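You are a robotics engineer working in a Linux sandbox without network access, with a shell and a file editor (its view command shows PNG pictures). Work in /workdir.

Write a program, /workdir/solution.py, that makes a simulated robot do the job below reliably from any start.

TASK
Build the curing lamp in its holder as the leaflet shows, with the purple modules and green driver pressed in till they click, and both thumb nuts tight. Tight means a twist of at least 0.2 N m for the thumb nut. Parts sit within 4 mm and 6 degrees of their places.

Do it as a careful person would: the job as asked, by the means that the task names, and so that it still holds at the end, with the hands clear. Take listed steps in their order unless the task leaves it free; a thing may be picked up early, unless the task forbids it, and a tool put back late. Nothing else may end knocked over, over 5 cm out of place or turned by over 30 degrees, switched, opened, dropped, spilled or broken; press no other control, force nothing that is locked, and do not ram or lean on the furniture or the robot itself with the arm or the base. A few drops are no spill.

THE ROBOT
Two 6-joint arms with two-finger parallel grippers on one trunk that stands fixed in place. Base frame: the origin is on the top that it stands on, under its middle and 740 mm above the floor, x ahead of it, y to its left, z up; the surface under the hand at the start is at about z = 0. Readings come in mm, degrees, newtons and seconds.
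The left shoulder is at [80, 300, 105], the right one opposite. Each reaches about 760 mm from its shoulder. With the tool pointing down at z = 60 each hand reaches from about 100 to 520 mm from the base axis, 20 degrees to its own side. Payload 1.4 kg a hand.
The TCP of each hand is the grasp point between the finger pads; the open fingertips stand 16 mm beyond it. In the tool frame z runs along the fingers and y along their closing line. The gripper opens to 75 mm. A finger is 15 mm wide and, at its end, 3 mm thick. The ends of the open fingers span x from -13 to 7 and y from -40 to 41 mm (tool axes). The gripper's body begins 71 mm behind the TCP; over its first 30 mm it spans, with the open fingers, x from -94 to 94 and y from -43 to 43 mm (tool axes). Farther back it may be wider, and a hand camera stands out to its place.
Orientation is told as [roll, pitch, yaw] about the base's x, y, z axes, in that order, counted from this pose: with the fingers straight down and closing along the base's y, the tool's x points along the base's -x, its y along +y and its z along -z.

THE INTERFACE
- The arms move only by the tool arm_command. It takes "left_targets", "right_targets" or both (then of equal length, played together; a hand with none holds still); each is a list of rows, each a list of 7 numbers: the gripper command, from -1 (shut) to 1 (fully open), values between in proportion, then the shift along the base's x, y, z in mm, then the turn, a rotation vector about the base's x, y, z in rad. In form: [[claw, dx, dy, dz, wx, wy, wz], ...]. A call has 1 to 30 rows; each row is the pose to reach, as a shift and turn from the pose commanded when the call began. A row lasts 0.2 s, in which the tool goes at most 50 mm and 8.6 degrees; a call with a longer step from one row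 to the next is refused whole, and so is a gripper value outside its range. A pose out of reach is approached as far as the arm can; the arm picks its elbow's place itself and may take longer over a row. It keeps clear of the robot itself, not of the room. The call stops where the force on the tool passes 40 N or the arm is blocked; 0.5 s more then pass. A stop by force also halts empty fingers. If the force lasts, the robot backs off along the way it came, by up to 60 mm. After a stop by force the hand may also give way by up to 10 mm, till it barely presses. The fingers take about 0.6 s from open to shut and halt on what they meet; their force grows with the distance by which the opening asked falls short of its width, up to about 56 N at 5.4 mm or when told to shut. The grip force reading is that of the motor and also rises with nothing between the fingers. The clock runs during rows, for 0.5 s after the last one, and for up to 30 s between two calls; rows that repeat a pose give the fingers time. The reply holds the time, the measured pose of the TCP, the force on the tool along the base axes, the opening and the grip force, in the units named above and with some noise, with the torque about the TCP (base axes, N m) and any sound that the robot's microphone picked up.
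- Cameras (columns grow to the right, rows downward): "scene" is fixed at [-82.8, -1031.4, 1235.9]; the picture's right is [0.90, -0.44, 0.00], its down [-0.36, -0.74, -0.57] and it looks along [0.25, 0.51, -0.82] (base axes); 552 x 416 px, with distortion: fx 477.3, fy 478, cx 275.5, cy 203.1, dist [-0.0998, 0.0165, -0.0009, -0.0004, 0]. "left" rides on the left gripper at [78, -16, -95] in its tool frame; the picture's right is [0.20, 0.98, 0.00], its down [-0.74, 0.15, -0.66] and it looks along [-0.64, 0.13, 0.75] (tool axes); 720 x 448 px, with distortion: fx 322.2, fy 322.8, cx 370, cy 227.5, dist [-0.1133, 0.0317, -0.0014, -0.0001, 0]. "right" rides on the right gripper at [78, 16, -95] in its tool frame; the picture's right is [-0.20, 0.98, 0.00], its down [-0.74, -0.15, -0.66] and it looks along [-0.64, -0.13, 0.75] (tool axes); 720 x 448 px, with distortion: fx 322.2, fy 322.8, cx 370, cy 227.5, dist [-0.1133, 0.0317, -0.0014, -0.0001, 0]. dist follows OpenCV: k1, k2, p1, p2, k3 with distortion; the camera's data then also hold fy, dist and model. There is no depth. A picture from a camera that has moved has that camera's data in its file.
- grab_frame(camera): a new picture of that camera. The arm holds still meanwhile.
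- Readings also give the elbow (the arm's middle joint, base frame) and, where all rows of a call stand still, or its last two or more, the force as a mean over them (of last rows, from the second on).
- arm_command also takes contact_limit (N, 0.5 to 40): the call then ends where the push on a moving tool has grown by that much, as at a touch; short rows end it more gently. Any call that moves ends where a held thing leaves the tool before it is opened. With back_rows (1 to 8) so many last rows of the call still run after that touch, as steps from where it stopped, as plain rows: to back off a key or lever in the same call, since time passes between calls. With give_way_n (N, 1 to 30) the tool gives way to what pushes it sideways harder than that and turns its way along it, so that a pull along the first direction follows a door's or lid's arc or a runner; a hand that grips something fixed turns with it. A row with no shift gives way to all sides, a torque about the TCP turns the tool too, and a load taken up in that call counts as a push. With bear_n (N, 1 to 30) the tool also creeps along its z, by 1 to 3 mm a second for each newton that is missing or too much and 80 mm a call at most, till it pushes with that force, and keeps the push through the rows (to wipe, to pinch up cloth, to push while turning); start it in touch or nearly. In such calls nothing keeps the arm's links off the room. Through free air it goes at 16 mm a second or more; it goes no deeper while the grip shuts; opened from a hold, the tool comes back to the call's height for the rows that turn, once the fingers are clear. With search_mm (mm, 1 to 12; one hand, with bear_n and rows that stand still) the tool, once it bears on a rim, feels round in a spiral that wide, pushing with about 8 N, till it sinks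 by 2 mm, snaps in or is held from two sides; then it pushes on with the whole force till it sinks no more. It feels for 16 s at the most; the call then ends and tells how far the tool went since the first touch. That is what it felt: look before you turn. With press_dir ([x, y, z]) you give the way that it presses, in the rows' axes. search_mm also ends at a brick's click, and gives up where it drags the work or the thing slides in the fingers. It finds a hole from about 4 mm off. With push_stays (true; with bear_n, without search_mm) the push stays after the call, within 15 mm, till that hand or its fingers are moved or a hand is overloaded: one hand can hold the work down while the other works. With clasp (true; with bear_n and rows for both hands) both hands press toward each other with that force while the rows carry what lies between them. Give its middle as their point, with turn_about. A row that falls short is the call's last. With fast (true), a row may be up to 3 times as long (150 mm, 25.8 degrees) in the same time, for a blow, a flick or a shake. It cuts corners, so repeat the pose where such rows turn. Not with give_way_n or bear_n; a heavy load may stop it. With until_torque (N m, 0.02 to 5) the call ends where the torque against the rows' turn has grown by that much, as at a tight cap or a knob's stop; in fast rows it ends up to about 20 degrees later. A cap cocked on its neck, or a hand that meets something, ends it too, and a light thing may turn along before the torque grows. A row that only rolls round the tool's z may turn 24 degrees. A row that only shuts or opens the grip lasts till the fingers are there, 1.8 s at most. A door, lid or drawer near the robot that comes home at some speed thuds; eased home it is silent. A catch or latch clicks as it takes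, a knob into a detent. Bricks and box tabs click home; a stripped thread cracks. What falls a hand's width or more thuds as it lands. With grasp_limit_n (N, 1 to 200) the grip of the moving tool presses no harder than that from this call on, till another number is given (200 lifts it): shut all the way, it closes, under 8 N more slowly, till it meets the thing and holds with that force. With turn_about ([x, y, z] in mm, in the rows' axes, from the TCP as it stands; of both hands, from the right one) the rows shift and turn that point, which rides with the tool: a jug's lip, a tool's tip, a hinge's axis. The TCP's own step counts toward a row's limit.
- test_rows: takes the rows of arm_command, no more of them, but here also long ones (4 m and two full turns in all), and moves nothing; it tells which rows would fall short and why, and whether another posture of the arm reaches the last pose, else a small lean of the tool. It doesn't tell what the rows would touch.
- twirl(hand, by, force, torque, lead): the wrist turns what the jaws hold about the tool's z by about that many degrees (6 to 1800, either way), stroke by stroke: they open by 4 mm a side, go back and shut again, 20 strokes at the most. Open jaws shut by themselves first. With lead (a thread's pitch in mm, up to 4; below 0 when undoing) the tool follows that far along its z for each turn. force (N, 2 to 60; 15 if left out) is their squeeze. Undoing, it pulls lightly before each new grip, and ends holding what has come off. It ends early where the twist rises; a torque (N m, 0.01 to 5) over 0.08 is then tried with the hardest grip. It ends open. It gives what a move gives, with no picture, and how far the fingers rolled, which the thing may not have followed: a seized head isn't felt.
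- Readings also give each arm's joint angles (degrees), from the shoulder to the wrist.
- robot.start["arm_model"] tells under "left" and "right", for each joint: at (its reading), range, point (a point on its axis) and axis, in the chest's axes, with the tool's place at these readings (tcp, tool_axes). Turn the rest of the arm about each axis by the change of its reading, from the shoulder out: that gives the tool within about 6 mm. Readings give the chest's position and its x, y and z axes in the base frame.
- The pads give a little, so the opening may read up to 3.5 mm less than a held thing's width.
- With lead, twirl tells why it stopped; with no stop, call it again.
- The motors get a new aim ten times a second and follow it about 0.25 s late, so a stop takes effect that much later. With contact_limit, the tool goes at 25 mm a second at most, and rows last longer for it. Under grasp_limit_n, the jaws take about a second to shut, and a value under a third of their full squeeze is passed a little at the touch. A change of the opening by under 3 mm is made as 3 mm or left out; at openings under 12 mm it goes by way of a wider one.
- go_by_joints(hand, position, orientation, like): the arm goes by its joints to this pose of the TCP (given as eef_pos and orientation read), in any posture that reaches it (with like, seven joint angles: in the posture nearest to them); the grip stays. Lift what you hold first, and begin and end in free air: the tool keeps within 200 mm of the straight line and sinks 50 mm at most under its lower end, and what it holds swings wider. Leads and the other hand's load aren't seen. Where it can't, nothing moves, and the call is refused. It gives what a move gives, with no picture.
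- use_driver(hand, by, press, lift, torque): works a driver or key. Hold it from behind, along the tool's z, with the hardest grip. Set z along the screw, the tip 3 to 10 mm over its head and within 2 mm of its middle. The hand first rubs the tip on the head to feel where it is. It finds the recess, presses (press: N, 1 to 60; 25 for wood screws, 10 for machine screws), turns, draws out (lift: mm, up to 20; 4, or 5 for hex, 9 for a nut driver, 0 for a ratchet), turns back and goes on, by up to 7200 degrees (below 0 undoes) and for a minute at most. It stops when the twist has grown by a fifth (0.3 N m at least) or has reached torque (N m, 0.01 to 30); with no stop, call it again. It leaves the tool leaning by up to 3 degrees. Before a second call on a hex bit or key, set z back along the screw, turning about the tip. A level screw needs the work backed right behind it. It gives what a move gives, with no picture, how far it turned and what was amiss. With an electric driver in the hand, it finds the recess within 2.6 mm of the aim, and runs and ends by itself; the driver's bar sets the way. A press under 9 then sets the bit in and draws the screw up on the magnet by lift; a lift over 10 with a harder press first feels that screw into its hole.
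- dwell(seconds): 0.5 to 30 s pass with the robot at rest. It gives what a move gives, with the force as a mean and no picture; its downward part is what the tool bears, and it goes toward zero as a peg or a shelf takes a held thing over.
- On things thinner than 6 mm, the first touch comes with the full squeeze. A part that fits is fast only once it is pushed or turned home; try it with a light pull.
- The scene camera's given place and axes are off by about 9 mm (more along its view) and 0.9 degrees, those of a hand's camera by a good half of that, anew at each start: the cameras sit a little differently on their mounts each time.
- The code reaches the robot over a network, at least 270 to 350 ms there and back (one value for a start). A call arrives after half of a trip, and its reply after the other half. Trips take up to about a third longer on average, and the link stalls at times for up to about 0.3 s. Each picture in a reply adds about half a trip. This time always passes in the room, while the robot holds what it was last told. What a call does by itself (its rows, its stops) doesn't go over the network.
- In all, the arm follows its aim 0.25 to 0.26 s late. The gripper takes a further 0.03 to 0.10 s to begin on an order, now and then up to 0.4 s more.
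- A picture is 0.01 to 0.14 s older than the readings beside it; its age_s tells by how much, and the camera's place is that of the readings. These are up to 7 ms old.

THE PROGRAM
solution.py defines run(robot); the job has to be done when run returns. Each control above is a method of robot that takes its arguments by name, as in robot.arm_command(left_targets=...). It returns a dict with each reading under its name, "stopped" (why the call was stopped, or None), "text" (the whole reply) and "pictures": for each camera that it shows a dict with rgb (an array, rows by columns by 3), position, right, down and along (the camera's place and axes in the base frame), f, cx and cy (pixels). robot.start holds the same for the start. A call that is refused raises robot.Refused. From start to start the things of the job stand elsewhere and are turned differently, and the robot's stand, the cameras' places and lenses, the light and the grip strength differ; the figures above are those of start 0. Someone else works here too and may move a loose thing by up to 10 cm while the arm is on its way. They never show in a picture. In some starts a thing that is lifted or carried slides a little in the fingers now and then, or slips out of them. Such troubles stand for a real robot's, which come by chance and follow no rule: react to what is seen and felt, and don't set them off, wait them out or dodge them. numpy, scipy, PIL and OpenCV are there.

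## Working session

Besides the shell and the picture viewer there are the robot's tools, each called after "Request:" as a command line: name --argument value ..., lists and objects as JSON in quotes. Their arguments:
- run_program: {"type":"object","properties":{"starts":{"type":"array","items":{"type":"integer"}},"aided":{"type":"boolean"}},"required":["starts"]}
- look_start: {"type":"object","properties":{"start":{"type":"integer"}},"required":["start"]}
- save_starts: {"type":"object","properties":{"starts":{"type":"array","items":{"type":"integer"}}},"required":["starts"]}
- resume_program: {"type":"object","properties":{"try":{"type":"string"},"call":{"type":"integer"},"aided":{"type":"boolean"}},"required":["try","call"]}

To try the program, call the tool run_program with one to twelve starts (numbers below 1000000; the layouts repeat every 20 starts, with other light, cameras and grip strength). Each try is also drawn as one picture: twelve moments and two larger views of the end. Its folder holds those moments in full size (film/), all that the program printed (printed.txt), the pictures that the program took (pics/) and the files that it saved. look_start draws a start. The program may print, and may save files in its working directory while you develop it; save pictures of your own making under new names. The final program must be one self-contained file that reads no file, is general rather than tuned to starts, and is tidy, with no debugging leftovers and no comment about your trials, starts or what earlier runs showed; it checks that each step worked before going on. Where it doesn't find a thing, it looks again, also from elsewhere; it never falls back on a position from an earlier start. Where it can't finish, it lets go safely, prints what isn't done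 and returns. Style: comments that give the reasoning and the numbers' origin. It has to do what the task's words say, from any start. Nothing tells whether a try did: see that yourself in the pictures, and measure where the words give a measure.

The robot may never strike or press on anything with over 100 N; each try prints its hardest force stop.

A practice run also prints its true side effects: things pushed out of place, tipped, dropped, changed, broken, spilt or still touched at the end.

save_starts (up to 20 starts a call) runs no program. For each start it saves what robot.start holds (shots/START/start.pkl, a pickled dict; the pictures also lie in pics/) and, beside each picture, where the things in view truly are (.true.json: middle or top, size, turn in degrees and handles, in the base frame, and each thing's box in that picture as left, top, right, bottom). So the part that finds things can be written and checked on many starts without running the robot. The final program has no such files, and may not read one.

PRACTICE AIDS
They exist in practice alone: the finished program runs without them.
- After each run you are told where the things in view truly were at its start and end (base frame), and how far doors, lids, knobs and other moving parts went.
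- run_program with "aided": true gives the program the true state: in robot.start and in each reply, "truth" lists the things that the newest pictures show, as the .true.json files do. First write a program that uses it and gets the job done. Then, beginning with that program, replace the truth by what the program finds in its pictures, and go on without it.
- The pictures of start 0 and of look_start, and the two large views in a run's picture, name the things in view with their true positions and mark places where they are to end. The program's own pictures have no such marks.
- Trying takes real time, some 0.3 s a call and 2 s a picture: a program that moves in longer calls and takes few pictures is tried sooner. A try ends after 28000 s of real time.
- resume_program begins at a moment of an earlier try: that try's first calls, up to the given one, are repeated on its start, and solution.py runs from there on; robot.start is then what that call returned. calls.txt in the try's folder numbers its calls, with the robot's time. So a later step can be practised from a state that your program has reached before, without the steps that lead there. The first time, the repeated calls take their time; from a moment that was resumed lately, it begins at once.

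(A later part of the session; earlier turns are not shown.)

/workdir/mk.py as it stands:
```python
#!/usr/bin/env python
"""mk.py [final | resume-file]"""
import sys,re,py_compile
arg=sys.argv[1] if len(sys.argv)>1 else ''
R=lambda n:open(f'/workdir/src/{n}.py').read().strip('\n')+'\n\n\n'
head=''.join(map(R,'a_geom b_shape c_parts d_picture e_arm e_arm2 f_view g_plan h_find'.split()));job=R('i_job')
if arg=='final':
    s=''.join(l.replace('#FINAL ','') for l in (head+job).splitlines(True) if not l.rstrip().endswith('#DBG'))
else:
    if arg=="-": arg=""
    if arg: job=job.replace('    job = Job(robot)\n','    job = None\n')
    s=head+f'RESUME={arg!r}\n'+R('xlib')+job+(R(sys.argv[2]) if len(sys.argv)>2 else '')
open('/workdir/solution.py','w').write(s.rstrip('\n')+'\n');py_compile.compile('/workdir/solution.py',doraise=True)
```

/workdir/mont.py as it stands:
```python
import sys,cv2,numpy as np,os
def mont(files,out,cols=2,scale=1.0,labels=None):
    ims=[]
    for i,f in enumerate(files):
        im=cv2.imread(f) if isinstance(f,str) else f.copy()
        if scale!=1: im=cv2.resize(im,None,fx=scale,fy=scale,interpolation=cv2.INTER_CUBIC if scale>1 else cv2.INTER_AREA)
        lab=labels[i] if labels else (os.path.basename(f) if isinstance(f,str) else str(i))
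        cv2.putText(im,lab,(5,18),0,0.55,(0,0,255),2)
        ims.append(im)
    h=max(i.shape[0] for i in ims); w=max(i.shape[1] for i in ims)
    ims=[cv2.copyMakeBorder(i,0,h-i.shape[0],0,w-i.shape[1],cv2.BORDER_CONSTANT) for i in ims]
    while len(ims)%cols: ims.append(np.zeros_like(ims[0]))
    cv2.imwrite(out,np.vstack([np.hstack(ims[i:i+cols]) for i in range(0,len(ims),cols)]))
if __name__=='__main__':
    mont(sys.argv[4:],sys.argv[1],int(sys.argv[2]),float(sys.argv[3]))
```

View /workdir/runs/049_start409/film.png

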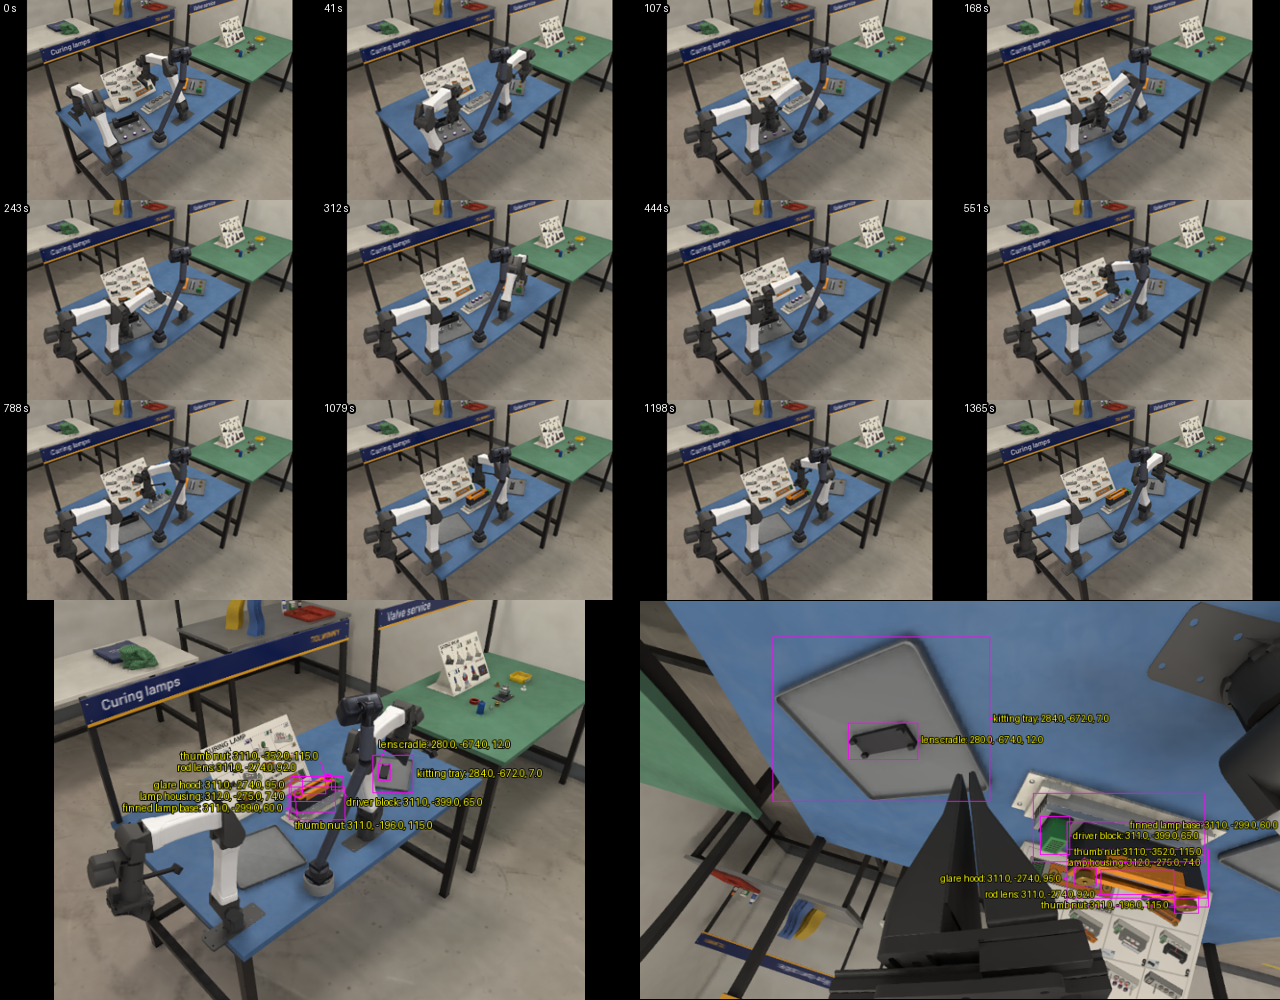

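```bash
cd /workdir; sed -n 95,330p runs/049_start409/calls.txt | awk '{printf "%s %s %s | ", $1,$2,substr($4,1,4)} NR%8==0{print ""}'; echo; ls runs/049_start409/pics | grep png | tr '\n' ' '; cat t51.py
```

```text
95 273.2 arm_ | 96 274.3 arm_ | 97 276.2 arm_ | 98 277.6 arm_ | 99 277.9 grab | 100 284.6 arm_ | 101 285.0 grab | 102 294.0 arm_ | 
103 294.4 grab | 104 301.1 arm_ | 105 304.0 arm_ | 106 304.4 grab | 107 312.4 arm_ | 108 314.1 arm_ | 109 315.9 arm_ | 110 317.6 arm_ | 
111 319.2 arm_ | 112 319.7 grab | 113 322.8 arm_ | 114 324.6 arm_ | 115 331.6 arm_ | 116 334.3 arm_ | 117 334.6 grab | 118 338.0 arm_ | 
119 340.9 arm_ | 120 343.8 arm_ | 121 346.8 arm_ | 122 349.7 arm_ | 123 350.0 grab | 124 353.2 arm_ | 125 356.2 arm_ | 126 359.1 arm_ | 
127 362.0 arm_ | 128 365.0 arm_ | 129 367.3 arm_ | 130 374.3 arm_ | 131 379.2 arm_ | 132 381.5 arm_ | 133 388.4 arm_ | 134 395.3 arm_ | 
135 397.2 arm_ | 136 399.5 arm_ | 137 406.4 arm_ | 138 413.4 arm_ | 139 418.2 arm_ | 140 420.5 arm_ | 141 422.4 arm_ | 142 423.9 arm_ | 
143 425.4 arm_ | 144 427.0 arm_ | 145 428.6 arm_ | 146 430.4 arm_ | 147 432.1 arm_ | 148 433.4 arm_ | 149 434.5 arm_ | 150 435.9 arm_ | 
151 437.4 arm_ | 152 437.9 grab | 153 444.4 arm_ | 154 444.9 grab | 155 453.6 arm_ | 156 456.5 arm_ | 157 456.9 grab | 158 466.0 arm_ | 
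159 467.6 arm_ | 160 469.4 arm_ | 161 471.0 arm_ | 162 471.4 grab | 163 474.6 arm_ | 164 475.9 arm_ | 165 482.2 arm_ | 166 482.6 grab | 
167 485.8 arm_ | 168 486.2 grab | 169 489.5 arm_ | 170 492.4 arm_ | 171 495.2 arm_ | 172 498.1 arm_ | 173 501.0 arm_ | 174 503.4 arm_ | 
175 505.7 arm_ | 176 506.8 arm_ | 177 508.2 arm_ | 178 509.7 arm_ | 179 510.1 grab | 180 516.0 arm_ | 181 516.3 grab | 182 523.3 arm_ | 
183 526.2 arm_ | 184 526.6 grab | 185 535.0 arm_ | 186 536.7 arm_ | 187 538.5 arm_ | 188 540.1 arm_ | 189 540.5 grab | 190 543.7 arm_ | 
191 545.0 arm_ | 192 550.9 arm_ | 193 551.3 grab | 194 554.5 arm_ | 195 554.9 grab | 196 557.5 arm_ | 197 559.9 arm_ | 198 561.0 arm_ | 
199 562.4 arm_ | 200 563.9 arm_ | 201 564.3 grab | 202 570.4 arm_ | 203 570.8 grab | 204 580.3 arm_ | 205 580.8 grab | 206 593.3 arm_ | 
207 593.7 grab | 208 608.9 arm_ | 209 609.3 grab | 210 624.1 arm_ | 211 624.5 grab | 212 640.2 arm_ | 213 646.2 arm_ | 214 646.6 grab | 
215 658.5 arm_ | 216 659.0 grab | 217 672.6 arm_ | 218 673.0 grab | 219 683.9 arm_ | 220 684.3 grab | 221 692.2 arm_ | 222 692.6 grab | 
223 700.4 arm_ | 224 700.7 grab | 225 711.0 arm_ | 226 711.4 grab | 227 726.9 arm_ | 228 733.9 arm_ | 229 736.0 arm_ | 230 736.5 grab | 
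231 746.8 arm_ | 232 749.6 arm_ | 233 750.0 grab | 234 759.3 arm_ | 235 761.0 arm_ | 236 762.7 arm_ | 237 763.2 grab | 238 766.2 arm_ | 
239 767.6 arm_ | 240 772.8 arm_ | 241 773.1 grab | 242 776.5 arm_ | 243 776.9 grab | 244 780.2 arm_ | 245 783.1 arm_ | 246 786.0 arm_ | 
247 788.3 arm_ | 248 790.6 arm_ | 249 791.7 arm_ | 250 793.2 arm_ | 251 794.8 arm_ | 252 795.2 grab | 253 798.9 arm_ | 254 799.3 grab | 
255 808.3 arm_ | 256 811.5 arm_ | 257 811.9 grab | 258 822.1 arm_ | 259 825.1 arm_ | 260 826.8 arm_ | 261 828.4 arm_ | 262 830.1 arm_ | 
263 831.8 arm_ | 264 833.5 arm_ | 265 835.2 arm_ | 266 835.5 grab | 267 838.7 arm_ | 268 841.5 arm_ | 269 843.4 arm_ | 270 848.3 arm_ | 
271 848.7 grab | 272 851.4 arm_ | 273 854.4 arm_ | 274 854.7 grab | 275 858.4 arm_ | 276 861.5 arm_ | 277 864.7 arm_ | 278 867.1 arm_ | 
279 869.4 arm_ | 280 871.7 arm_ | 281 874.0 arm_ | 282 876.4 arm_ | 283 878.8 arm_ | 284 879.9 arm_ | 285 881.3 arm_ | 286 882.9 arm_ | 
287 883.3 grab | 288 890.3 arm_ | 289 890.7 grab | 290 895.4 arm_ | 291 898.3 arm_ | 292 898.7 grab | 293 904.0 arm_ | 294 905.8 arm_ | 
295 907.5 arm_ | 296 907.9 grab | 297 911.1 arm_ | 298 912.4 arm_ | 299 919.5 arm_ | 300 921.5 arm_ | 301 921.8 grab | 302 924.6 arm_ | 
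303 927.7 arm_ | 304 928.1 grab | 305 931.4 arm_ | 306 934.3 arm_ | 307 937.8 arm_ | 308 939.9 arm_ | 309 942.0 arm_ | 310 944.6 arm_ | 
311 946.9 arm_ | 312 949.2 arm_ | 313 950.3 arm_ | 314 951.6 arm_ | 315 953.1 arm_ | 316 953.5 grab | 317 960.5 arm_ | 318 960.9 grab | 
319 965.3 arm_ | 320 968.3 arm_ | 321 968.6 grab | 322 973.0 arm_ | 323 974.7 arm_ | 324 976.4 arm_ | 325 976.8 grab | 326 980.1 arm_ | 
327 982.0 arm_ | 328 989.0 arm_ | 329 990.9 arm_ | 330 991.3 grab | 
000_left.png 000_right.png 000_scene.png 004_right.png 006_right.png 009_right.png 012_right.png 014_right.png 019_left.png 021_left.png 024_left.png 026_left.png 029_left.png 031_left.png 037_right.png 041_right.png 045_right.png 050_right.png 053_right.png 063_right.png 066_right.png 070_right.png 074_right.png 079_right.png 081_right.png 092_right.png 095_right.png 098_right.png 103_right.png 110_right.png 112_right.png 123_right.png 125_right.png 128_right.png 131_right.png 138_right.png 144_right.png 151_right.png 183_right.png 186_right.png 189_right.png 195_right.png 199_right.png 201_right.png 213_right.png 215_right.png 219_right.png 224_right.png 229_right.png 231_right.png 237_right.png 239_right.png 242_right.png 244_right.png 246_right.png 249_right.png 252_left.png 255_left.png 257_left.png 259_left.png 261_left.png 264_left.png 266_left.png 270_right.png 274_right.png 278_right.png 282_right.png 284_right.png 294_right.png 296_right.png 299_right.png 309_right.png 314_right.png 317_right.png 331_right.png 333_right.png 336_right.png 340_right.png 346_right.png 349_right.png 361_right.png 363_right.png 366_right.png 371_right.png 376_right.png 379_right.png 387_right.png 389_right.png 393_right.png 396_right.png 404_right.png 406_right.png 408_right.png 411_right.png 414_right.png 418_right.png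 420_right.png 435_right.png 479_right.png 482_right.png 485_right.png 489_right.png 491_right.png 504_right.png import sys,glob,os
from mont import mont
s=sys.argv[1];a,b=int(sys.argv[2]),int(sys.argv[3])
fs=[f for f in sorted(glob.glob(f'runs/{s}/pics/*.png')) if not os.path.basename(f).startswith('000')][a:b]
mont(fs,'v/m.png',int(sys.argv[4]),float(sys.argv[5]))
print(len(fs))
```

```bash
cd /workdir; python - <<'EOF'
from mont import mont
fs=[f'runs/049_start409/pics/{n}_right.png' for n in ('123','125','128','131','138','144','151','183','186')]
mont(fs,'v/m.png',3,0.75)
EOF
```

```text
(no output)
```

View /workdir/v/m.png

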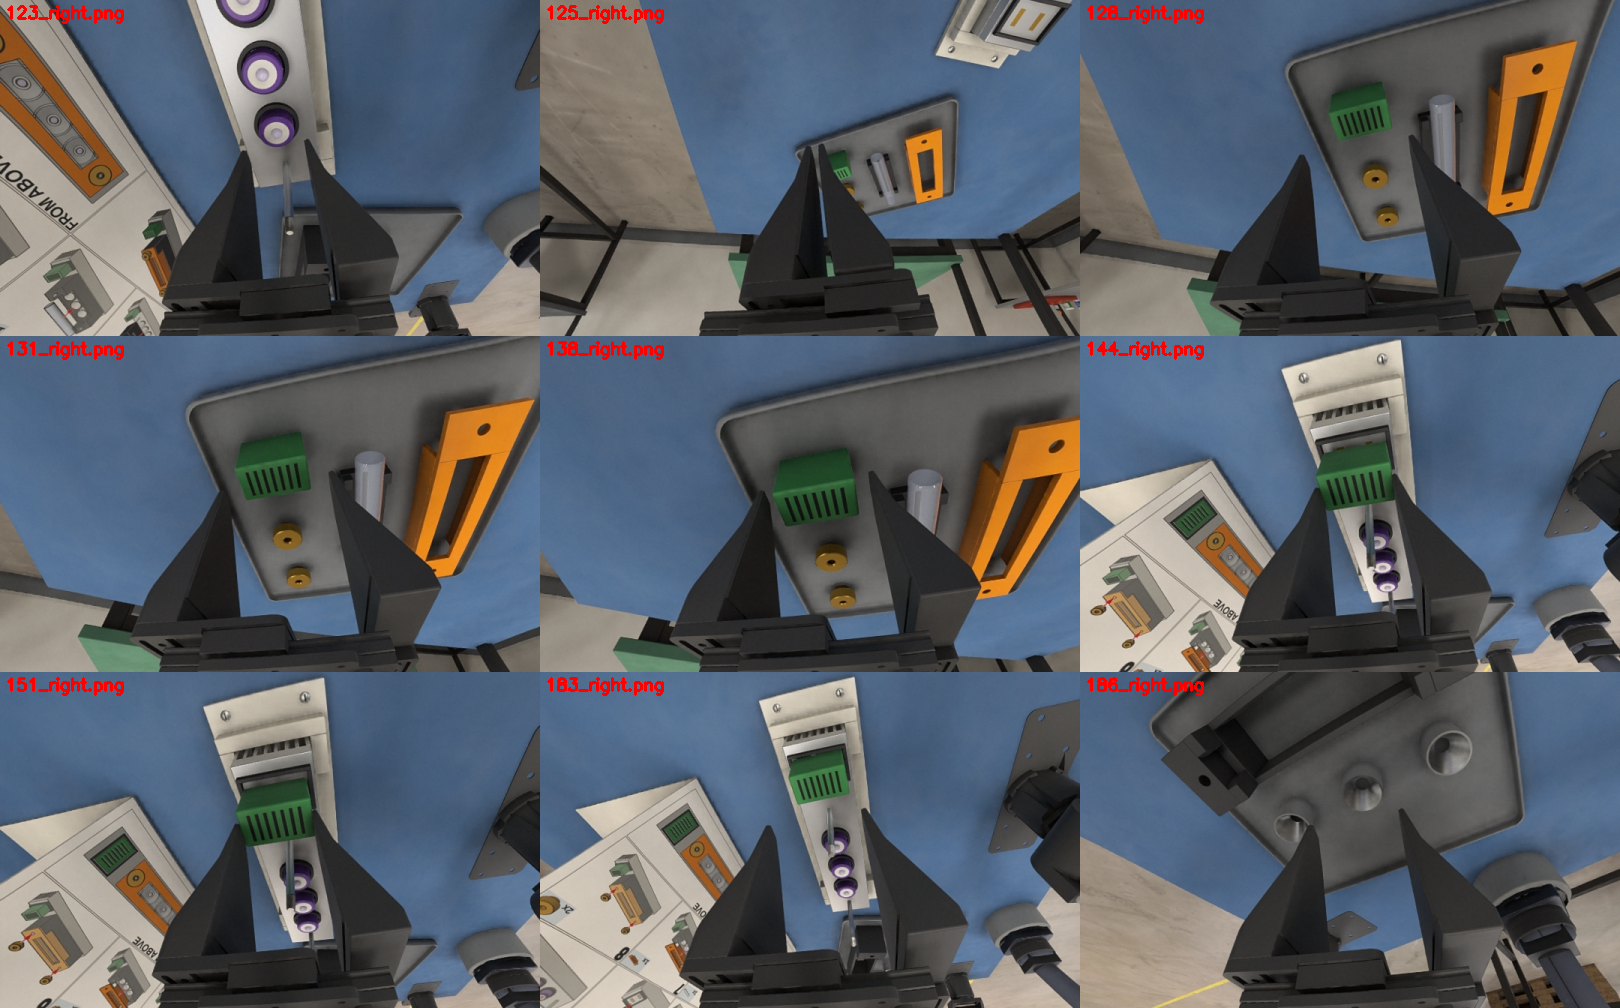

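```bash
cd /workdir; for f in runs/0*/say.txt; do awk -v f=$f '/^== /{k=$2" "$3} /^press 26 False/{flag=1; p=$0; next} flag&&/^pull/{print f,k,p,$0; flag=0} /^press/{flag=0}' $f; done | cut -c1-260; grep -h "clicks heard" runs/04[5-9]*/printed.txt | cut -c1-22 | sort | uniq -c; cat src/e_arm2.py; ./mk.py
```

```text
runs/043_start213/say.txt light module press 26 False [-1.5  0.7 -1.6] [-0.8  0.1 -0.1] [ 0.   0.5 23.2] pull 2.68 6.68 [-0.5  0.5 -2. ]
runs/043_start213/say.txt light module press 26 False [-1.8  0.6 -2.5] [-0.6 -0.  -0.1] [ 1.6  0.  23.6] pull 2.29 6.71 [-0.8  0.1 -2. ]
runs/043_start213/say.txt light module press 26 False [-0.9  0.8 -2. ] [-0.6 -0.  -0.2] [ 0.5  0.  23.8] pull 2.68 6.74 [-0.3 -0.4 -1.8]
      1 Done: 3 clicks heard, 
     40 Done: 4 clicks heard, 
class Arm:
    """An arm's readings and its moves. Poses are true ones, as far as it is calibrated."""

    # Play between motor and link in degrees, each way. Gravity takes it up in the level joints.
    PLAY = np.array([0.13, 0, 0, 0, 0.07, 0.04])
    # Degrees by which friction makes each joint trail its command, and their change with each metre of reach.
    LAG, LAG_BY_REACH = np.array([0.24, 0.14, 0.5, 0.22, 0.4, 0.3]), np.array([0, 0.88, -0.7, 0, 0, 0])
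    # Turns of the joints that add up to a descent of some 10 mm, and in which none stands still.
    APPROACH = np.array([0.7, 0.7, 1, -1.5, 0.9, 0.9])
    # The joints are springs; N m a degree, from how far they stay behind in a push.
    STIFFNESS = np.array([1.4, 1.4, 1.4, 0.17, 0.17, 0.17])
    ROW_MM, ROW_DEG = 40, 7  # inside the limits of a row, 50 mm and 8.6 degrees

    def __init__(self, link, side):
        self.link, self.side = link, side
        start = link.reply
        self.linkage = Linkage(start['arm_model'][side], np.array(start['chest position']))
        # Where the joints are, where they are wanted, and what the motors were told to that end.
        self.joints = self.aim = self.command = self.linkage.solve(self.told())
        self.errors = np.zeros(18)  # of the arm's foot (6), the joints (6) and the camera's mount (6)
        self.seat = inverse(self.told()) @ Picture(start['pictures'][side]).told
        self.opening = self['grip_width']
        self.load, self.width = None, 0.0  # the part in the hand, and the opening at which it was taken
        self.heading = np.zeros(6)         # the way each joint last turned, from -1 to 1; 0 if not known
        self.trim = np.zeros(6)            # what this arm's lag differs by from the usual
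        self.astray = self.parked = False

    def __getitem__(self, reading):
        return self.link.reply[f'{self.side}_{reading}']

    def told(self):
        return frame(self['eef_pos'], Rotation.from_euler('xyz', self['orientation'], degrees=True).as_matrix() @ DOWN)

    def read(self):
        motors = self.linkage.solve(self.told())
        if not np.isnan(motors).any():
            self.joints = np.clip(self.joints, motors - self.PLAY, motors + self.PLAY)

    def base(self):
        return frame(self.linkage.foot) @ nudge(self.errors[:6]) @ frame(-self.linkage.foot)

    def mount(self):
        """The camera in the tool's frame."""
        return self.seat @ nudge(self.errors[12:])

    def frames(self, joints):
        return self.linkage.frames(joints + self.errors[6:12], self.base())

    def pose(self, joints=None):
        return self.frames(self.joints if joints is None else joints)[-1]

    def solve(self, pose):
        return self.linkage.solve(inverse(self.base()) @ pose) - self.errors[6:12]

    def radius(self, pose):
        return np.linalg.norm((pose[:3, 3] - self.linkage.foot)[:2])

    def give(self, joints, force=0 * Z):
        """Degrees by which the joints yield when the tool pushes with a force and bears its load."""
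        return self.linkage.torques(joints, force + Z * (self.load.kind.weight if self.load else 0)) / self.STIFFNESS

    def spring(self, force):
        """How far the command must lie above the tool for it to pull up with so many newtons."""
        return (self.pose(self.aim + self.give(self.aim, force * Z)) - self.pose(self.aim))[2, 3]

    def send(self, postures, forces=0 * Z, **options):
        """Plays one row for each posture. Returns whether all of them were played out."""
        forces = np.broadcast_to(forces, (len(postures), 3))
        commands = [joints + self.give(joints, force) for joints, force in zip(postures, forces)]
        claw = min(self.opening / 37.5 - 1, 1)  # -1 is shut, 1 is 75 mm
        for first in range(0, len(commands), 30):
            begin, batch = self.linkage.pose(self.command), commands[first:first + 30]
            rows = [[claw, *(pose[:3, 3] - begin[:3, 3]), *turn_vector(pose[:3, :3] @ begin[:3, :3].T)]
                    for pose in map(self.linkage.pose, batch)]
            reply = self.link.call('arm_command', **{f'{self.side}_targets': np.round(rows, 5).tolist()}, **options)
            if reply['stopped'] or 'out of reach' in reply['text']:
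                self.regain()
                return False
            self.command = batch[-1]
        self.aim = postures[-1]
        return True

    def regain(self):
        """A stop leaves the command at an unknown place. A move by the joints, to where they are, sets it anew."""
        self.aim, self.command, self.astray = self.joints, self.joints, True
        pose = self.linkage.pose(self.joints)
        angles = Rotation.from_matrix(pose[:3, :3] @ DOWN).as_euler('xyz', degrees=True)
        self.link.call('go_by_joints', hand=self.side, position=pose[:3, 3].tolist(), orientation=angles.tolist(),
                       like=[float(angle) for angle in self['joint angles']])

    def follow(self, *legs, pace=1.0, **options):
        """Goes along legs of closely spaced postures, easing into and out of each."""
        postures, self.heading = [self.aim], np.zeros(6)
        for leg in legs:
            path = np.vstack([postures[-1], leg])
            poses = [self.linkage.pose(joints) for joints in path]
            steps = np.array([step_of(inverse(a) @ b) for a, b in zip(poses, poses[1:])])
            rows = np.maximum(np.linalg.norm(steps[:, :3], axis=1) / self.ROW_MM,
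                              np.linalg.norm(steps[:, 3:], axis=1) / self.ROW_DEG) / pace
            marks = np.r_[0, np.cumsum(rows + 1e-9)]
            speed = np.r_[0.5, np.ones(int(marks[-1])), 0.5]
            spots = np.cumsum(speed) / speed.sum() * marks[-1]
            postures += list(np.array([np.interp(spots, marks, column) for column in path.T]).T)
        return self.send(np.array(postures[1:]), **options)

    def line(self, pose):
        """Postures along the straight way from the command to a pose."""
        begin = self.pose(self.aim)
        step = step_of(inverse(begin) @ pose)
        count = 2 + int(max(np.linalg.norm(step[:3]) / 10, np.linalg.norm(step[3:]) / 2))
        return np.array([self.nearest(begin @ nudge(step * share)) for share in np.linspace(0, 1, count)[1:]])

    def nearest(self, pose):
        """The posture for a pose. Where the wrist can't keep its attitude so far out, the tool leans outward."""
        outward = unit((pose[:3, 3] - self.linkage.foot) * [1, 1, 0])
        low, high = self.linkage.limits.T
        for lean in np.arange(0, 60, 0.5):
            joints = self.solve(frame(pose[:3, 3], turn(np.cross(outward, Z) * lean * DEG) @ pose[:3, :3]))
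            if joints[3] < high[3] - 2 and joints[2] > low[2] + 10:
                return np.clip(joints, low + 1.5, high - 1.5)
        return self.aim

    def go(self, pose, pace=1.0, **options):
        return self.follow(self.line(pose), pace=pace, **options)

    def crossing(self, begin, end):
        """Tool poses from one posture to another: on the straight line, but round the arm's own foot."""
        foot = self.linkage.foot
        first, last = (self.pose(joints)[:3, 3] - foot for joints in (begin, end))
        least = min(200, np.linalg.norm(first[:2]), np.linalg.norm(last[:2]))
        for share in np.linspace(0, 1, 40):
            place, pose = first + share * (last - first), self.pose(begin + share * (end - begin))
            place[:2] *= max(1, least / np.linalg.norm(place[:2]))
            yield frame(foot + place, turn(Z * (bearing(place) - bearing(pose[:3, 3] - foot)) * DEG) @ pose[:3, :3])

    def travel(self, pose, relief):
        """Goes up, over and down to a pose, no higher than the relief asks: what slips out won't fall far."""
        self.astray = self.parked = False
        poses = list(self.crossing(self.aim, self.nearest(pose)))
        points = np.r_[hand_shape(round(self['grip_width'])).points[::4],
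                       apply(self.load.grip, self.load.shape.points) if self.load else [16 * Z]]
        places = np.array([pose[:3, 3] for pose in poses])
        heights = places[:, 2] + [max(0, relief.lack(apply(pose, points))) for pose in poses]
        apart = np.linalg.norm(places[:, None, :2] - places[:, :2], axis=-1)
        heights = (heights - apart).max(axis=1)  # slopes of 45 degrees
        up, down = ([shifted(poses[end], rise * Z) for rise in np.arange(0, heights[end] - places[end, 2], 10)]
                    for end in (0, -1))
        over = [shifted(pose, rise * Z) for pose, rise in zip(poses, heights - places[:, 2])]
        legs = (up + over[:1], over, over[-1:] + down[::-1])
        return self.follow(*[np.array([self.nearest(pose) for pose in leg]) for leg in legs if len(leg) > 1],
                           pace=0.7 if self.load else 1.0)

    def lag(self):
        return self.LAG + self.LAG_BY_REACH * self.radius(self.pose()) / 1000 + self.trim

    def settle(self, pose, tolerance):
        """Brings the tool onto a pose close by, in free air.

        Each joint comes from one side, so its lag is known but for chance; a few tries take care of that.
        """
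        want = self.nearest(pose)
        for count in range(5):
            miss = (self.pose() - self.pose(want))[:3, 3]
            note('settle', count, tolerance, miss, self.trim)  #DBG
            near = np.linalg.norm(miss[:2]) < tolerance * (1 + count / 8) and abs(miss[2]) < max(1.5, tolerance)
            if near and self.heading.any():
                return
            self.heading = np.sign(self.APPROACH)
            lead = self.lag() * self.heading
            start = want - self.APPROACH - lead
            there = np.linspace(self.aim, start, 2 + int(np.abs(start - self.aim).max() / 2))[1:]
            down = want + lead - np.outer(np.r_[np.linspace(1, 0, 7), 0], self.APPROACH)
            if not self.send(np.vstack([there, start, down])):
                return
            self.aim, short = want, (want - self.joints) * self.heading
            if np.abs(short).max() < 1:  # more than that isn't the usual friction
                self.trim = np.clip(self.trim + 0.3 * short, -0.3, 0.3)
        say('UNSETTLED', (self.pose() - self.pose(want))[:3, 3], tolerance)  #DBG

    def creep(self, poses, forces=0 * Z):
        """Plays small steps on from a settled pose, each joint led by its lag."""
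        want, led = np.array([self.nearest(pose) for pose in poses]), []
        for joints, step in zip(want, np.diff(np.r_[[self.aim], want], axis=0)):
            self.heading = np.clip(self.heading + step / 0.15, -1, 1)
            led.append(joints + self.lag() * self.heading)
        if self.send(led, forces):
            self.aim = want[-1]

    def descend(self, tool, top, bottom):
        """Goes down the poses tool(height), 8 mm at a time, so that a finger can only land lightly on something."""
        heights = np.linspace(top, bottom, 2 + int((top - bottom) / 8))
        # Friction alone holds the tool back with up to 3 N, which is a long way where the arm is stretched.
        slack = max(4.5, self.spring(3))
        for upper, lower in zip(heights, heights[1:]):
            self.creep([tool(height) for height in np.r_[np.linspace(upper, lower, 4)[1:], lower]])
            note('descend', (self.pose() - tool(lower))[:3, 3])  #DBG
            if self.astray or self.pose()[2, 3] > tool(lower)[2, 3] + slack:
                return False
        return True

    def overlook(self, place, aside=0):
        """The vantage from which a place and some 15 cm round it are in view."""
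        way = (place - self.linkage.foot)[:2]
        radius = np.clip(np.linalg.norm(way) - 150, 120, 380)
        return bearing(way) + aside, radius, min(190, radius + 45), 10 + (radius - 180) / 15

    def vantage(self, azimuth, radius, height, lean, toward=None):
        """A tool pose in polar terms round the swivel. The camera looks outward, or toward a place."""
        place = self.linkage.foot * [1, 1, 0] + turn(Z * azimuth * DEG) @ at(radius, 0, height)
        aside = 0 if toward is None else np.clip(wrap(bearing(toward - place) - azimuth), -105, 105)
        return hand_at(place, azimuth + aside, lean)

    def park(self, toward=None):
        """Swings the arm out to its own side, clear of the lamp and of the other arm."""
        if not self.parked:
            self.parked = self.travel(self.vantage(85 * np.sign(self.linkage.foot[1]), 235, 215, 15, toward), HIGH)

    def holds(self):
        """The fingers shut further once the part is gone; the pads alone give by 3.5 mm at most."""
        return self.load is not None and self['grip_width'] > self.width - 4

    def grip(self, opening, **options):
        self.opening = opening
        return self.send(np.array([self.aim] * 2), **options)


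class Link:
    """The robot, with its latest reply."""

    def __init__(self, robot):
        self.robot, self.reply, self.snaps = robot, robot.start, 0
        self.arms = [Arm(self, side) for side in ('right', 'left')]

    def call(self, control, **arguments):
        try:
            self.reply = getattr(self.robot, control)(**arguments)
        except self.robot.Refused as refusal:  # nothing has moved, so the readings hold
            say('REFUSED', control, refusal)  #DBG
            self.reply = {**self.reply, 'stopped': str(refusal), 'text': ''}
        self.snaps += 'snap' in self.reply['text']
        for arm in self.arms:
            arm.read()
        return self.reply


def hand_at(place, yaw=0.0, lean=0.0):
    """Tool pose: the camera's side faces away from the yaw, and the fingertips lean toward it."""
    return frame(place, turn(Z * yaw * DEG) @ turn(-Y * lean * DEG) @ DOWN)
```

Request:
run_program --starts '[409]' --aided true

```text
start 409: the program ran to its end; ended at 1077 s after 439 calls; force stops 0; side effects: none; picture: runs/050_start409/film.png
truly, at the start (base frame, mm): reflector middle [252.0, 121.0, 18.0], turned -103.0 degrees; reflector middle [235.0, 53.0, 18.0], turned -103.0 degrees; reflector middle [219.0, -16.0, 18.0], turned -103.0 degrees; lamp housing middle [308.0, 36.0, 32.0], turned -103.0 degrees; rod lens middle [280.0, -674.0, 22.0], turned 32.0 degrees; glare hood middle [340.0, -637.0, 16.0], turned -58.0 degrees; light module middle [186.0, 136.0, 11.0], turned -103.0 degrees; light module middle [170.0, 68.0, 11.0], turned -103.0 degrees; light module middle [154.0, 0.0, 11.0], turned -103.0 degrees; thumb nut middle [223.0, -715.0, 12.0], turned -58.0 degrees; thumb nut middle [260.0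, -775.0, 12.0], turned -58.0 degrees; driver block middle [185.0, -645.0, 22.0], turned -58.0 degrees; finned lamp base middle [310.0, -300.0, 60.0], turned -90.0 degrees; leaflet middle [550.0, -192.0, 133.0], turned -90.0 degrees; kitting tray middle [243.0, 51.0, 7.0], turned -103.0 degrees; kitting tray middle [284.0, -672.0, 7.0], turned -58.0 degrees
truly, at the end (base frame, mm): reflector middle [311.0, -233.0, 65.0], turned -178.0 degrees; reflector middle [311.0, -274.0, 65.0], turned -179.0 degrees; reflector middle [311.0, -315.0, 65.0], turned 166.0 degrees; lamp housing middle [312.0, -275.0, 74.0], turned -90.0 degrees; rod lens middle [312.0, -276.0, 92.0], turned 0.0 degrees; glare hood middle [312.0, -274.0, 95.0], turned 90.0 degrees; light module middle [311.0, -274.0, 53.0], turned -163.0 degrees; light module middle [311.0, -314.0, 53.0], turned -164.0 degrees; light module middle [311.0, -234.0, 53.0], turned -166.0 degrees; thumb nut middle [311.0, -352.0, 115.0], turned -114.0 degrees; thumb nut middle [311.0, -196.0, 115.0], turned -63.0 degrees; driver block middle [311.0, -399.0, 64.0], turned 90.0 degrees; lens cradle middle [280.0, -674.0, 12.0], turned -58.0 degrees; kitting tray middle [284.0, -672.0, 7.0], turned -58.0 degrees; finned lamp base middle [311.0, -299.0, 60.0], turned -90.0 degrees
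Done: 4 clicks heard, nuts tightened to 0.43 0.5 N m
left 0 call 436 t 1069.4 cpu 233
```

```bash
cd /workdir; ls runs/050_start409; paste <(sed -n 1,135p runs/049_start409/calls.txt) <(sed -n 1,135p runs/050_start409/calls.txt) | awk 'NR%6==0||NR>95' ; sed -n '/== driver/,/== reflector/p' runs/050_start409/say.txt | cut -c1-200
```

```text
calls.txt
film
film.png
log.pkl
pics
printed.txt
s106.pkl
s134.pkl
s158.pkl
s182.pkl
s203.pkl
s234.pkl
s24.pkl
s263.pkl
s291.pkl
s361.pkl
s50.pkl
s83.pkl
say.txt
solution.py
6 14.1 s arm_command	6 13.9 s arm_command
12 28.6 s arm_command	12 27.9 s arm_command
18 41.2 s grab_frame	18 40.5 s grab_frame
24 51.2 s grab_frame	24 50.0 s grab_frame
30 110.3 s arm_command	30 107.8 s arm_command
36 127.2 s arm_command	36 124.0 s arm_command
42 142.2 s arm_command	42 139.9 s arm_command
48 151.0 s arm_command	48 149.4 s arm_command
54 171.8 s grab_frame	54 168.3 s arm_command
60 192.6 s arm_command	60 186.2 s arm_command
66 204.0 s arm_command	66 206.7 s arm_command
72 212.9 s arm_command	72 219.7 s grab_frame
78 230.9 s grab_frame	78 231.1 s arm_command
84 249.4 s arm_command	84 242.2 s arm_command
90 264.1 s arm_command	90 262.0 s arm_command
96 274.3 s arm_command	96 276.3 s arm_command
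97 276.2 s arm_command	97 276.8 s grab_frame
98 277.6 s arm_command	98 279.4 s arm_command
99 277.9 s grab_frame	99 281.3 s arm_command
100 284.6 s arm_command	100 282.8 s arm_command
101 285.0 s grab_frame	101 284.3 s arm_command
102 294.0 s arm_command	102 286.2 s arm_command
103 294.4 s grab_frame	103 287.3 s arm_command
104 301.1 s arm_command	104 288.8 s arm_command
105 304.0 s arm_command	105 290.0 s arm_command
106 304.4 s grab_frame	106 290.4 s grab_frame
107 312.4 s arm_command	107 297.1 s arm_command
108 314.1 s arm_command	108 297.4 s grab_frame
109 315.9 s arm_command	109 306.1 s arm_command
110 317.6 s arm_command	110 306.6 s grab_frame
111 319.2 s arm_command	111 313.5 s arm_command
112 319.7 s grab_frame	112 316.4 s arm_command
113 322.8 s arm_command	113 316.9 s grab_frame
114 324.6 s arm_command	114 324.8 s arm_command
115 331.6 s arm_command	115 326.4 s arm_command
116 334.3 s arm_command	116 328.1 s arm_command
117 334.6 s grab_frame	117 329.8 s arm_command
118 338.0 s arm_command	118 330.2 s grab_frame
119 340.9 s arm_command	119 333.4 s arm_command
120 343.8 s arm_command	120 335.2 s arm_command
121 346.8 s arm_command	121 342.1 s arm_command
122 349.7 s arm_command	122 344.8 s arm_command
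123 350.0 s grab_frame	123 345.3 s grab_frame
124 353.2 s arm_command	124 348.7 s arm_command
125 356.2 s arm_command	125 349.1 s grab_frame
126 359.1 s arm_command	126 351.8 s arm_command
127 362.0 s arm_command	127 353.7 s arm_command
128 365.0 s arm_command	128 355.2 s arm_command
129 367.3 s arm_command	129 356.8 s arm_command
130 374.3 s arm_command	130 358.7 s arm_command
131 379.2 s arm_command	131 359.8 s arm_command
132 381.5 s arm_command	132 361.1 s arm_command
133 388.4 s arm_command	133 362.6 s arm_command
134 395.3 s arm_command	134 363.0 s grab_frame
135 397.2 s arm_command	135 369.1 s arm_command
== driver right lean 0 cost 9.3 [ 184.4 -649.5    4.8] merit -0.09 known 9 call 108 t 297.1 cpu 155
refit 20 1.0 206 1.0 [-1.3 -1.   1.2  0.2 -0.3  2.9] 5.9
refit 6 1.0 206 1.0 [ 1.6 -0.3 -0.1  0.2 -0.3 -0.3] 5.9
refit 3 1.0 206 1.0 [-0.   0.1  0.1  0.3 -0.3  0.1] 6.0
at grasp [ 0.1 -0.2 -0.6  0.  -0.2 -0.2]
grip 43.1 53.6
in hand 0.99 189 [ 0.3  0.  -0.1  0.1 -0.2 -0.1] tip 16.4
lamp 0.89 307 [ 0.7 -2.1  0.2 -0.  -0.  -0.1]
aligned [-1.   0.1 26.1]
in hand 1.0 190 [ 0.3  0.  -0.1  0.  -0.1 -0.1] tip 16.5
lamp 0.78 200 [ 0.1  0.3 -0.  -0.   0.   0. ]
aligned [-0.1 -0.5  7.3]
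sink -1 [0.2 0.4 0.4] [ 2.4 -1.2  6.3]
press 12 False [-0.4  1.   0. ] [-0.1 -0.2 -0. ] [ 0.4 -0.9  9.9]
press 16 False [-0.7  1.3 -0.5] [-0.3 -0.3 -0. ] [-1.  -0.2 14.5]
press 19 True [-1.3  1.5 -1.6] [-0.6 -0.4 -0. ] [ 0.8 -0.9 16.6]
lamp 0.83 332 [-0.4  0.4  0.2  0.   0.  -0. ]
seated 1.0 189 [-0.2 -0.2  0.  -0.1  0.4 -0.1] ('TRUE', [310.0, -400.0, 64.0], 90.0, 0, 46.0)
== reflector right lean 0 cost 9.0 [221.7 -15.5   5.8] merit 0.08 known 10 call 134 t 362.6 cpu 168
```

```bash
cd /workdir; cat runs/049_start409/pics/144_right.json; echo; cat src/f_view.py | head -90; sed -n 1,60p src/d_picture.py; cat dev.py; ls runs/050_start409/pics | grep png | sed -n 30,45p
```

```text
{"position": [293.0, -477.6, 197.6], "right": [-0.975, 0.2224, 0.0051], "down": [0.1697, 0.7289, 0.6632], "along": [0.1437, 0.6475, -0.7484], "f": 322.2, "cx": 370.0, "cy": 227.5, "fy": 322.8, "dist": [-0.1133, 0.0317, -0.0014, -0.0001, 0], "model": "radial", "age_s": 0.047}
# ---------------------------------------------------------------------------
# Views from the hand cameras, and the calibration that they give
# ---------------------------------------------------------------------------

LAMP, BASE, HOLDER = lamp_shape(holder=True), lamp_shape(holder=False), holder_shape()
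CAMERA, SNAG = camera_shape(), snag_shape()
SIGHT = 480  # mm; farther off, the small parts are under 20 pixels wide


class View:
    """A picture and the arm's state when it was taken."""

    PITCH = 1.5                               # mm a cell in maps of the table
    BENCH = ((20, 560), (-900, 800))          # x and y of all that the hands can reach

    def __init__(self, arm, data):
        self.arm, self.picture = arm, Picture(data)
        self.joints, self.opening = arm.joints, round(arm['grip_width'], 1)
        self.held = [(arm.load.shape, arm.load.grip)] if arm.load else []

    def camera(self):
        return self.arm.pose(self.joints) @ self.arm.mount()

    def hand_covers(self):
        tool = inverse(self.arm.mount())
        return [(hand_shape(self.opening), tool)] + [(shape, tool @ grip) for shape, grip in self.held]

    def covers(self, things):
        back = inverse(self.camera())
        return self.hand_covers() + [(thing.shape, back @ thing.pose) for thing in things]

    @cached_property
    def clear(self):
        """Pixels that the hand and its load leave free."""
        columns, rows = self.picture.size
        rays = self.picture.rays(np.stack(np.meshgrid(np.arange(2, columns, 4), np.arange(2, rows, 4)), axis=-1))
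        hidden = Assembly(*self.hand_covers()).blocks(0 * Z, 300 * rays.reshape(-1, 3), 1.5).reshape(rays.shape[:2])
        return cv2.resize((~hidden).astype(np.float32), (columns, rows), interpolation=cv2.INTER_NEAREST)

    def shows(self, thing):
        points = apply(inverse(self.camera()) @ thing.pose, thing.shape.points)
        pixels = self.picture.pixels(points)
        return np.mean(self.picture.inside(pixels) & (points[:, 2] > 15) & (np.linalg.norm(points, axis=1) < SIGHT)
                       & (sample(self.clear, pixels[None])[0] > 0.5)) > 0.9

    def from_above(self, image, height):
        """The image laid onto a level plane: the map, which of its cells were seen, and their places."""
        x, y = np.meshgrid(*(np.arange(*ends, self.PITCH) for ends in self.BENCH))
        places = np.stack([x, y, np.full(x.shape, height)], axis=-1)
        points = apply(inverse(self.camera()), places)
        pixels = self.picture.pixels(points)
        seen = self.picture.inside(pixels) & (points[..., 2] > 15) & (sample(self.clear, pixels) > 0.5)
        left, top, width, depth = cv2.boundingRect(seen.astype(np.uint8))
        window = np.s_[top:top + depth + 1, left:left + width + 1]
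        return sample(image, pixels[window]), seen[window], places[window]


def look(arm):
    return View(arm, arm.link.robot.grab_frame(camera=arm.side)['pictures'][arm.side])


def mean_over(values, seen, region):
    """Mean of the seen cells in a region round each cell, and the share of it that was seen."""
    region = region.astype(np.float32) / region.sum()
    share = cv2.filter2D(seen.astype(np.float32), -1, region, borderType=cv2.BORDER_CONSTANT)
    return cv2.filter2D(values * seen, -1, region, borderType=cv2.BORDER_CONSTANT) / (share + 1e-4), share


def ring(inner, outer):
    offsets = View.PITCH * np.arange(-int(outer / View.PITCH), int(outer / View.PITCH) + 1)
    radius = np.hypot(*np.meshgrid(offsets, offsets))
    return (radius >= inner) & (radius <= outer)


def peaks(score, least, apart, most):
    """Indices of the highest cells, at least so many mm apart."""
    size = 2 * int(apart / View.PITCH) + 1
    cells = np.argwhere((score > least) & (score == cv2.dilate(score, np.ones((size, size)))))
    return [tuple(cell) for cell in cells[np.argsort(-score[tuple(cells.T)])][:most]]


def find_fingers(view):
    """The tool's frame as the camera sees it, which tells how the camera sits on the hand."""
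    shape, pose = finger_shape(view.opening), inverse(view.arm.seat)
    for spans, pitches, gap in (((16, 16, 24), (1.5, 1.5, 4), 5), ((2, 2, 5), (0.5, 0.5, 1), 2.5)):
        pose = view.picture.slide(shape, pose, [], lattice(spans, pitches), gap)[1]
    return Fit(view.picture, shape, inverse(view.arm.seat), Calibration.MOUNT, start=pose)


def find_lamp(view):
# ---------------------------------------------------------------------------
# Pictures, and fitting a shape to one
# ---------------------------------------------------------------------------

def sample(image, pixels, method=cv2.INTER_LINEAR):
    return cv2.remap(image, pixels.astype(np.float32), None, method, borderMode=cv2.BORDER_REPLICATE)


def weigh(step, colour):
    return np.where(colour.any(axis=-1), dot(step, colour), np.sqrt((step ** 2).mean(axis=-1)))


def lattice(spans, pitches):
    """All points of a grid round zero."""
    lines = [pitch * np.arange(-round(span / pitch), round(span / pitch) + 1) for span, pitch in zip(spans, pitches)]
    return np.stack(np.meshgrid(*lines), axis=-1).reshape(-1, len(lines))


class Picture:
    """A picture with its lens. Points are given in the camera's own frame."""

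    def __init__(self, data):
        self.rgb = data['rgb'].astype(np.float32)
        # Differences of logarithms hold in any brightness and colour cast; 10 levels calm the grain.
        self.tone = np.log(cv2.GaussianBlur(self.rgb, (0, 0), 0.8) + 10)
        self.size = np.array(self.rgb.shape[1::-1])
        self.focal = np.array([data['f'], data.get('fy', data['f'])])
        self.centre = np.array([data['cx'], data['cy']])
        self.lens = data.get('dist', np.zeros(5))
        axes = np.array([data['right'], data['down'], data['along']]).T
        self.told = frame(data['position'], Rotation.from_matrix(axes).as_matrix())

    def bend(self, flat):
        k1, k2, p1, p2, k3 = self.lens
        x, y = flat[..., 0], flat[..., 1]
        r2 = np.minimum(x * x + y * y, 3.0)  # the polynomial only holds inside the picture
        gain = 1 + r2 * (k1 + r2 * (k2 + r2 * k3))
        return np.stack([x * gain + 2 * p1 * x * y + p2 * (r2 + 2 * x * x),
                         y * gain + 2 * p2 * x * y + p1 * (r2 + 2 * y * y)], axis=-1)

    def pixels(self, points):
        flat = np.clip(points[..., :2] / np.maximum(points[..., 2:], 1e-3), -9, 9)
        return self.bend(flat) * self.focal + self.centre

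    def rays(self, pixels):
        bent = (np.asarray(pixels, float) - self.centre) / self.focal
        flat = bent.copy()
        for _ in range(10):
            flat += bent - self.bend(flat)
        return np.concatenate([flat, np.ones_like(flat[..., :1])], axis=-1)

    def inside(self, pixels, border=4):
        return np.all((pixels > border) & (pixels < self.size - 1 - border), axis=-1)

    def outline(self, shape, pose, covers):
        """The shape's samples that this picture should show, with pixels and normals.

        covers lists (shape, pose) of what may stand in the way, in the camera's frame too.
        """
        place, tangent, out, colour = shape.seen_from(inverse(pose)[:3, 3])
import pickle,json,glob,sys,time
def note(*a): pass
say=mark=note
for _f in 'a_geom b_shape c_parts d_picture e_arm e_arm2 f_view g_plan h_find'.split(): exec(compile(open(f'/workdir/src/{_f}.py').read(),_f,'exec'))
from mont import mont
np.set_printoptions(precision=2,suppress=True,linewidth=200)
class Fake:
    def __init__(s,start): s.start=start
KIND={'light module':MODULE,'reflector':REFLECTOR,'thumb nut':NUT,'driver block':DRIVER,'lamp housing':HOUSING,'glare hood':HOOD,'rod lens':LENS}
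KIND.update({k.name:k for k in list(KIND.values())})
def truepose(k): return upright((*k['centre'][:2],0 if k['name']=='finned lamp base' else k['foot_top_z'][0]),k['yaw']+(0 if k['name']=='rod lens' else 90))
def log(run): return pickle.load(open(glob.glob(f'/workdir/runs/{run}*')[-1]+'/log.pkl','rb'))
def views(run,final=True):
    L=log(run);start=L[0][1]
    if 'arm_model' not in start or len(start.get('pictures',{}))<3: start=log(sorted(glob.glob('/workdir/runs/*_'+run.split('_')[1]))[0].split('/')[-1])[0][1]
    link=Link(Fake(start));V=[]
    for a,e in zip(link.arms,L[-1][1]): a.errors=e
    for l in L:
        if l[0]!='pic': continue
        d=l[3];link.reply=d['reply'];a=link.arms[l[1]=='left'];a.joints=d['joints'];a.load=None
        if d['load']: a.load=Part(KIND[d['load'][0]],None);a.load.grip=d['load'][1];a.load.taken=d['load'][-1]
        v=View(a,l[4]);v.tag,v.truth,v.d,v.part,v.call=l[2],l[5],d,a.load,d['call']
        v.lamp=Thing(Assembly((BASE,np.eye(4)),*[(k.shape.blank() if k is REFLECTOR else k.shape,frame((0,y,z-5.5*(k is NUT)))) for k,y,z in STEPS[:d['done']]]),L[-1][2] if d['lamp'] is None else d['lamp'])
        v.kind=STEPS[min(d['done'],11)][0];V.append(v)
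    return V
def draw(v,fits=(),box=(0,0,720,448),sc=1,shapes=()):
    im=cv2.resize((255*(v.picture.rgb[box[1]:box[3],box[0]:box[2],::-1]/255)**.75).astype(np.uint8),None,fx=sc,fy=sc,interpolation=cv2.INTER_CUBIC)
    def dots(P,cols):
        for p,c in zip(P,cols): cv2.circle(im,tuple(np.round(((p-box[:2]+.5)*sc-.5)*8).astype(int)),8,c,-1,cv2.LINE_AA,3)
    for f in fits:
        if f.count: dots(v.picture.pixels(apply(f.pose,f.place)),[(0,255,0) if ok else (0,0,255) for ok in f.found])
    for s,p in shapes:
        P=v.picture.outline(s,p,[])[1];dots(P,[(0,255,255)]*len(P))
    return im
108_right.png
112_right.png
115_right.png
120_right.png
122_right.png
132_right.png
135_right.png
137_right.png
141_right.png
146_right.png
152_right.png
155_right.png
164_right.png
167_right.png
170_right.png
176_right.png
```

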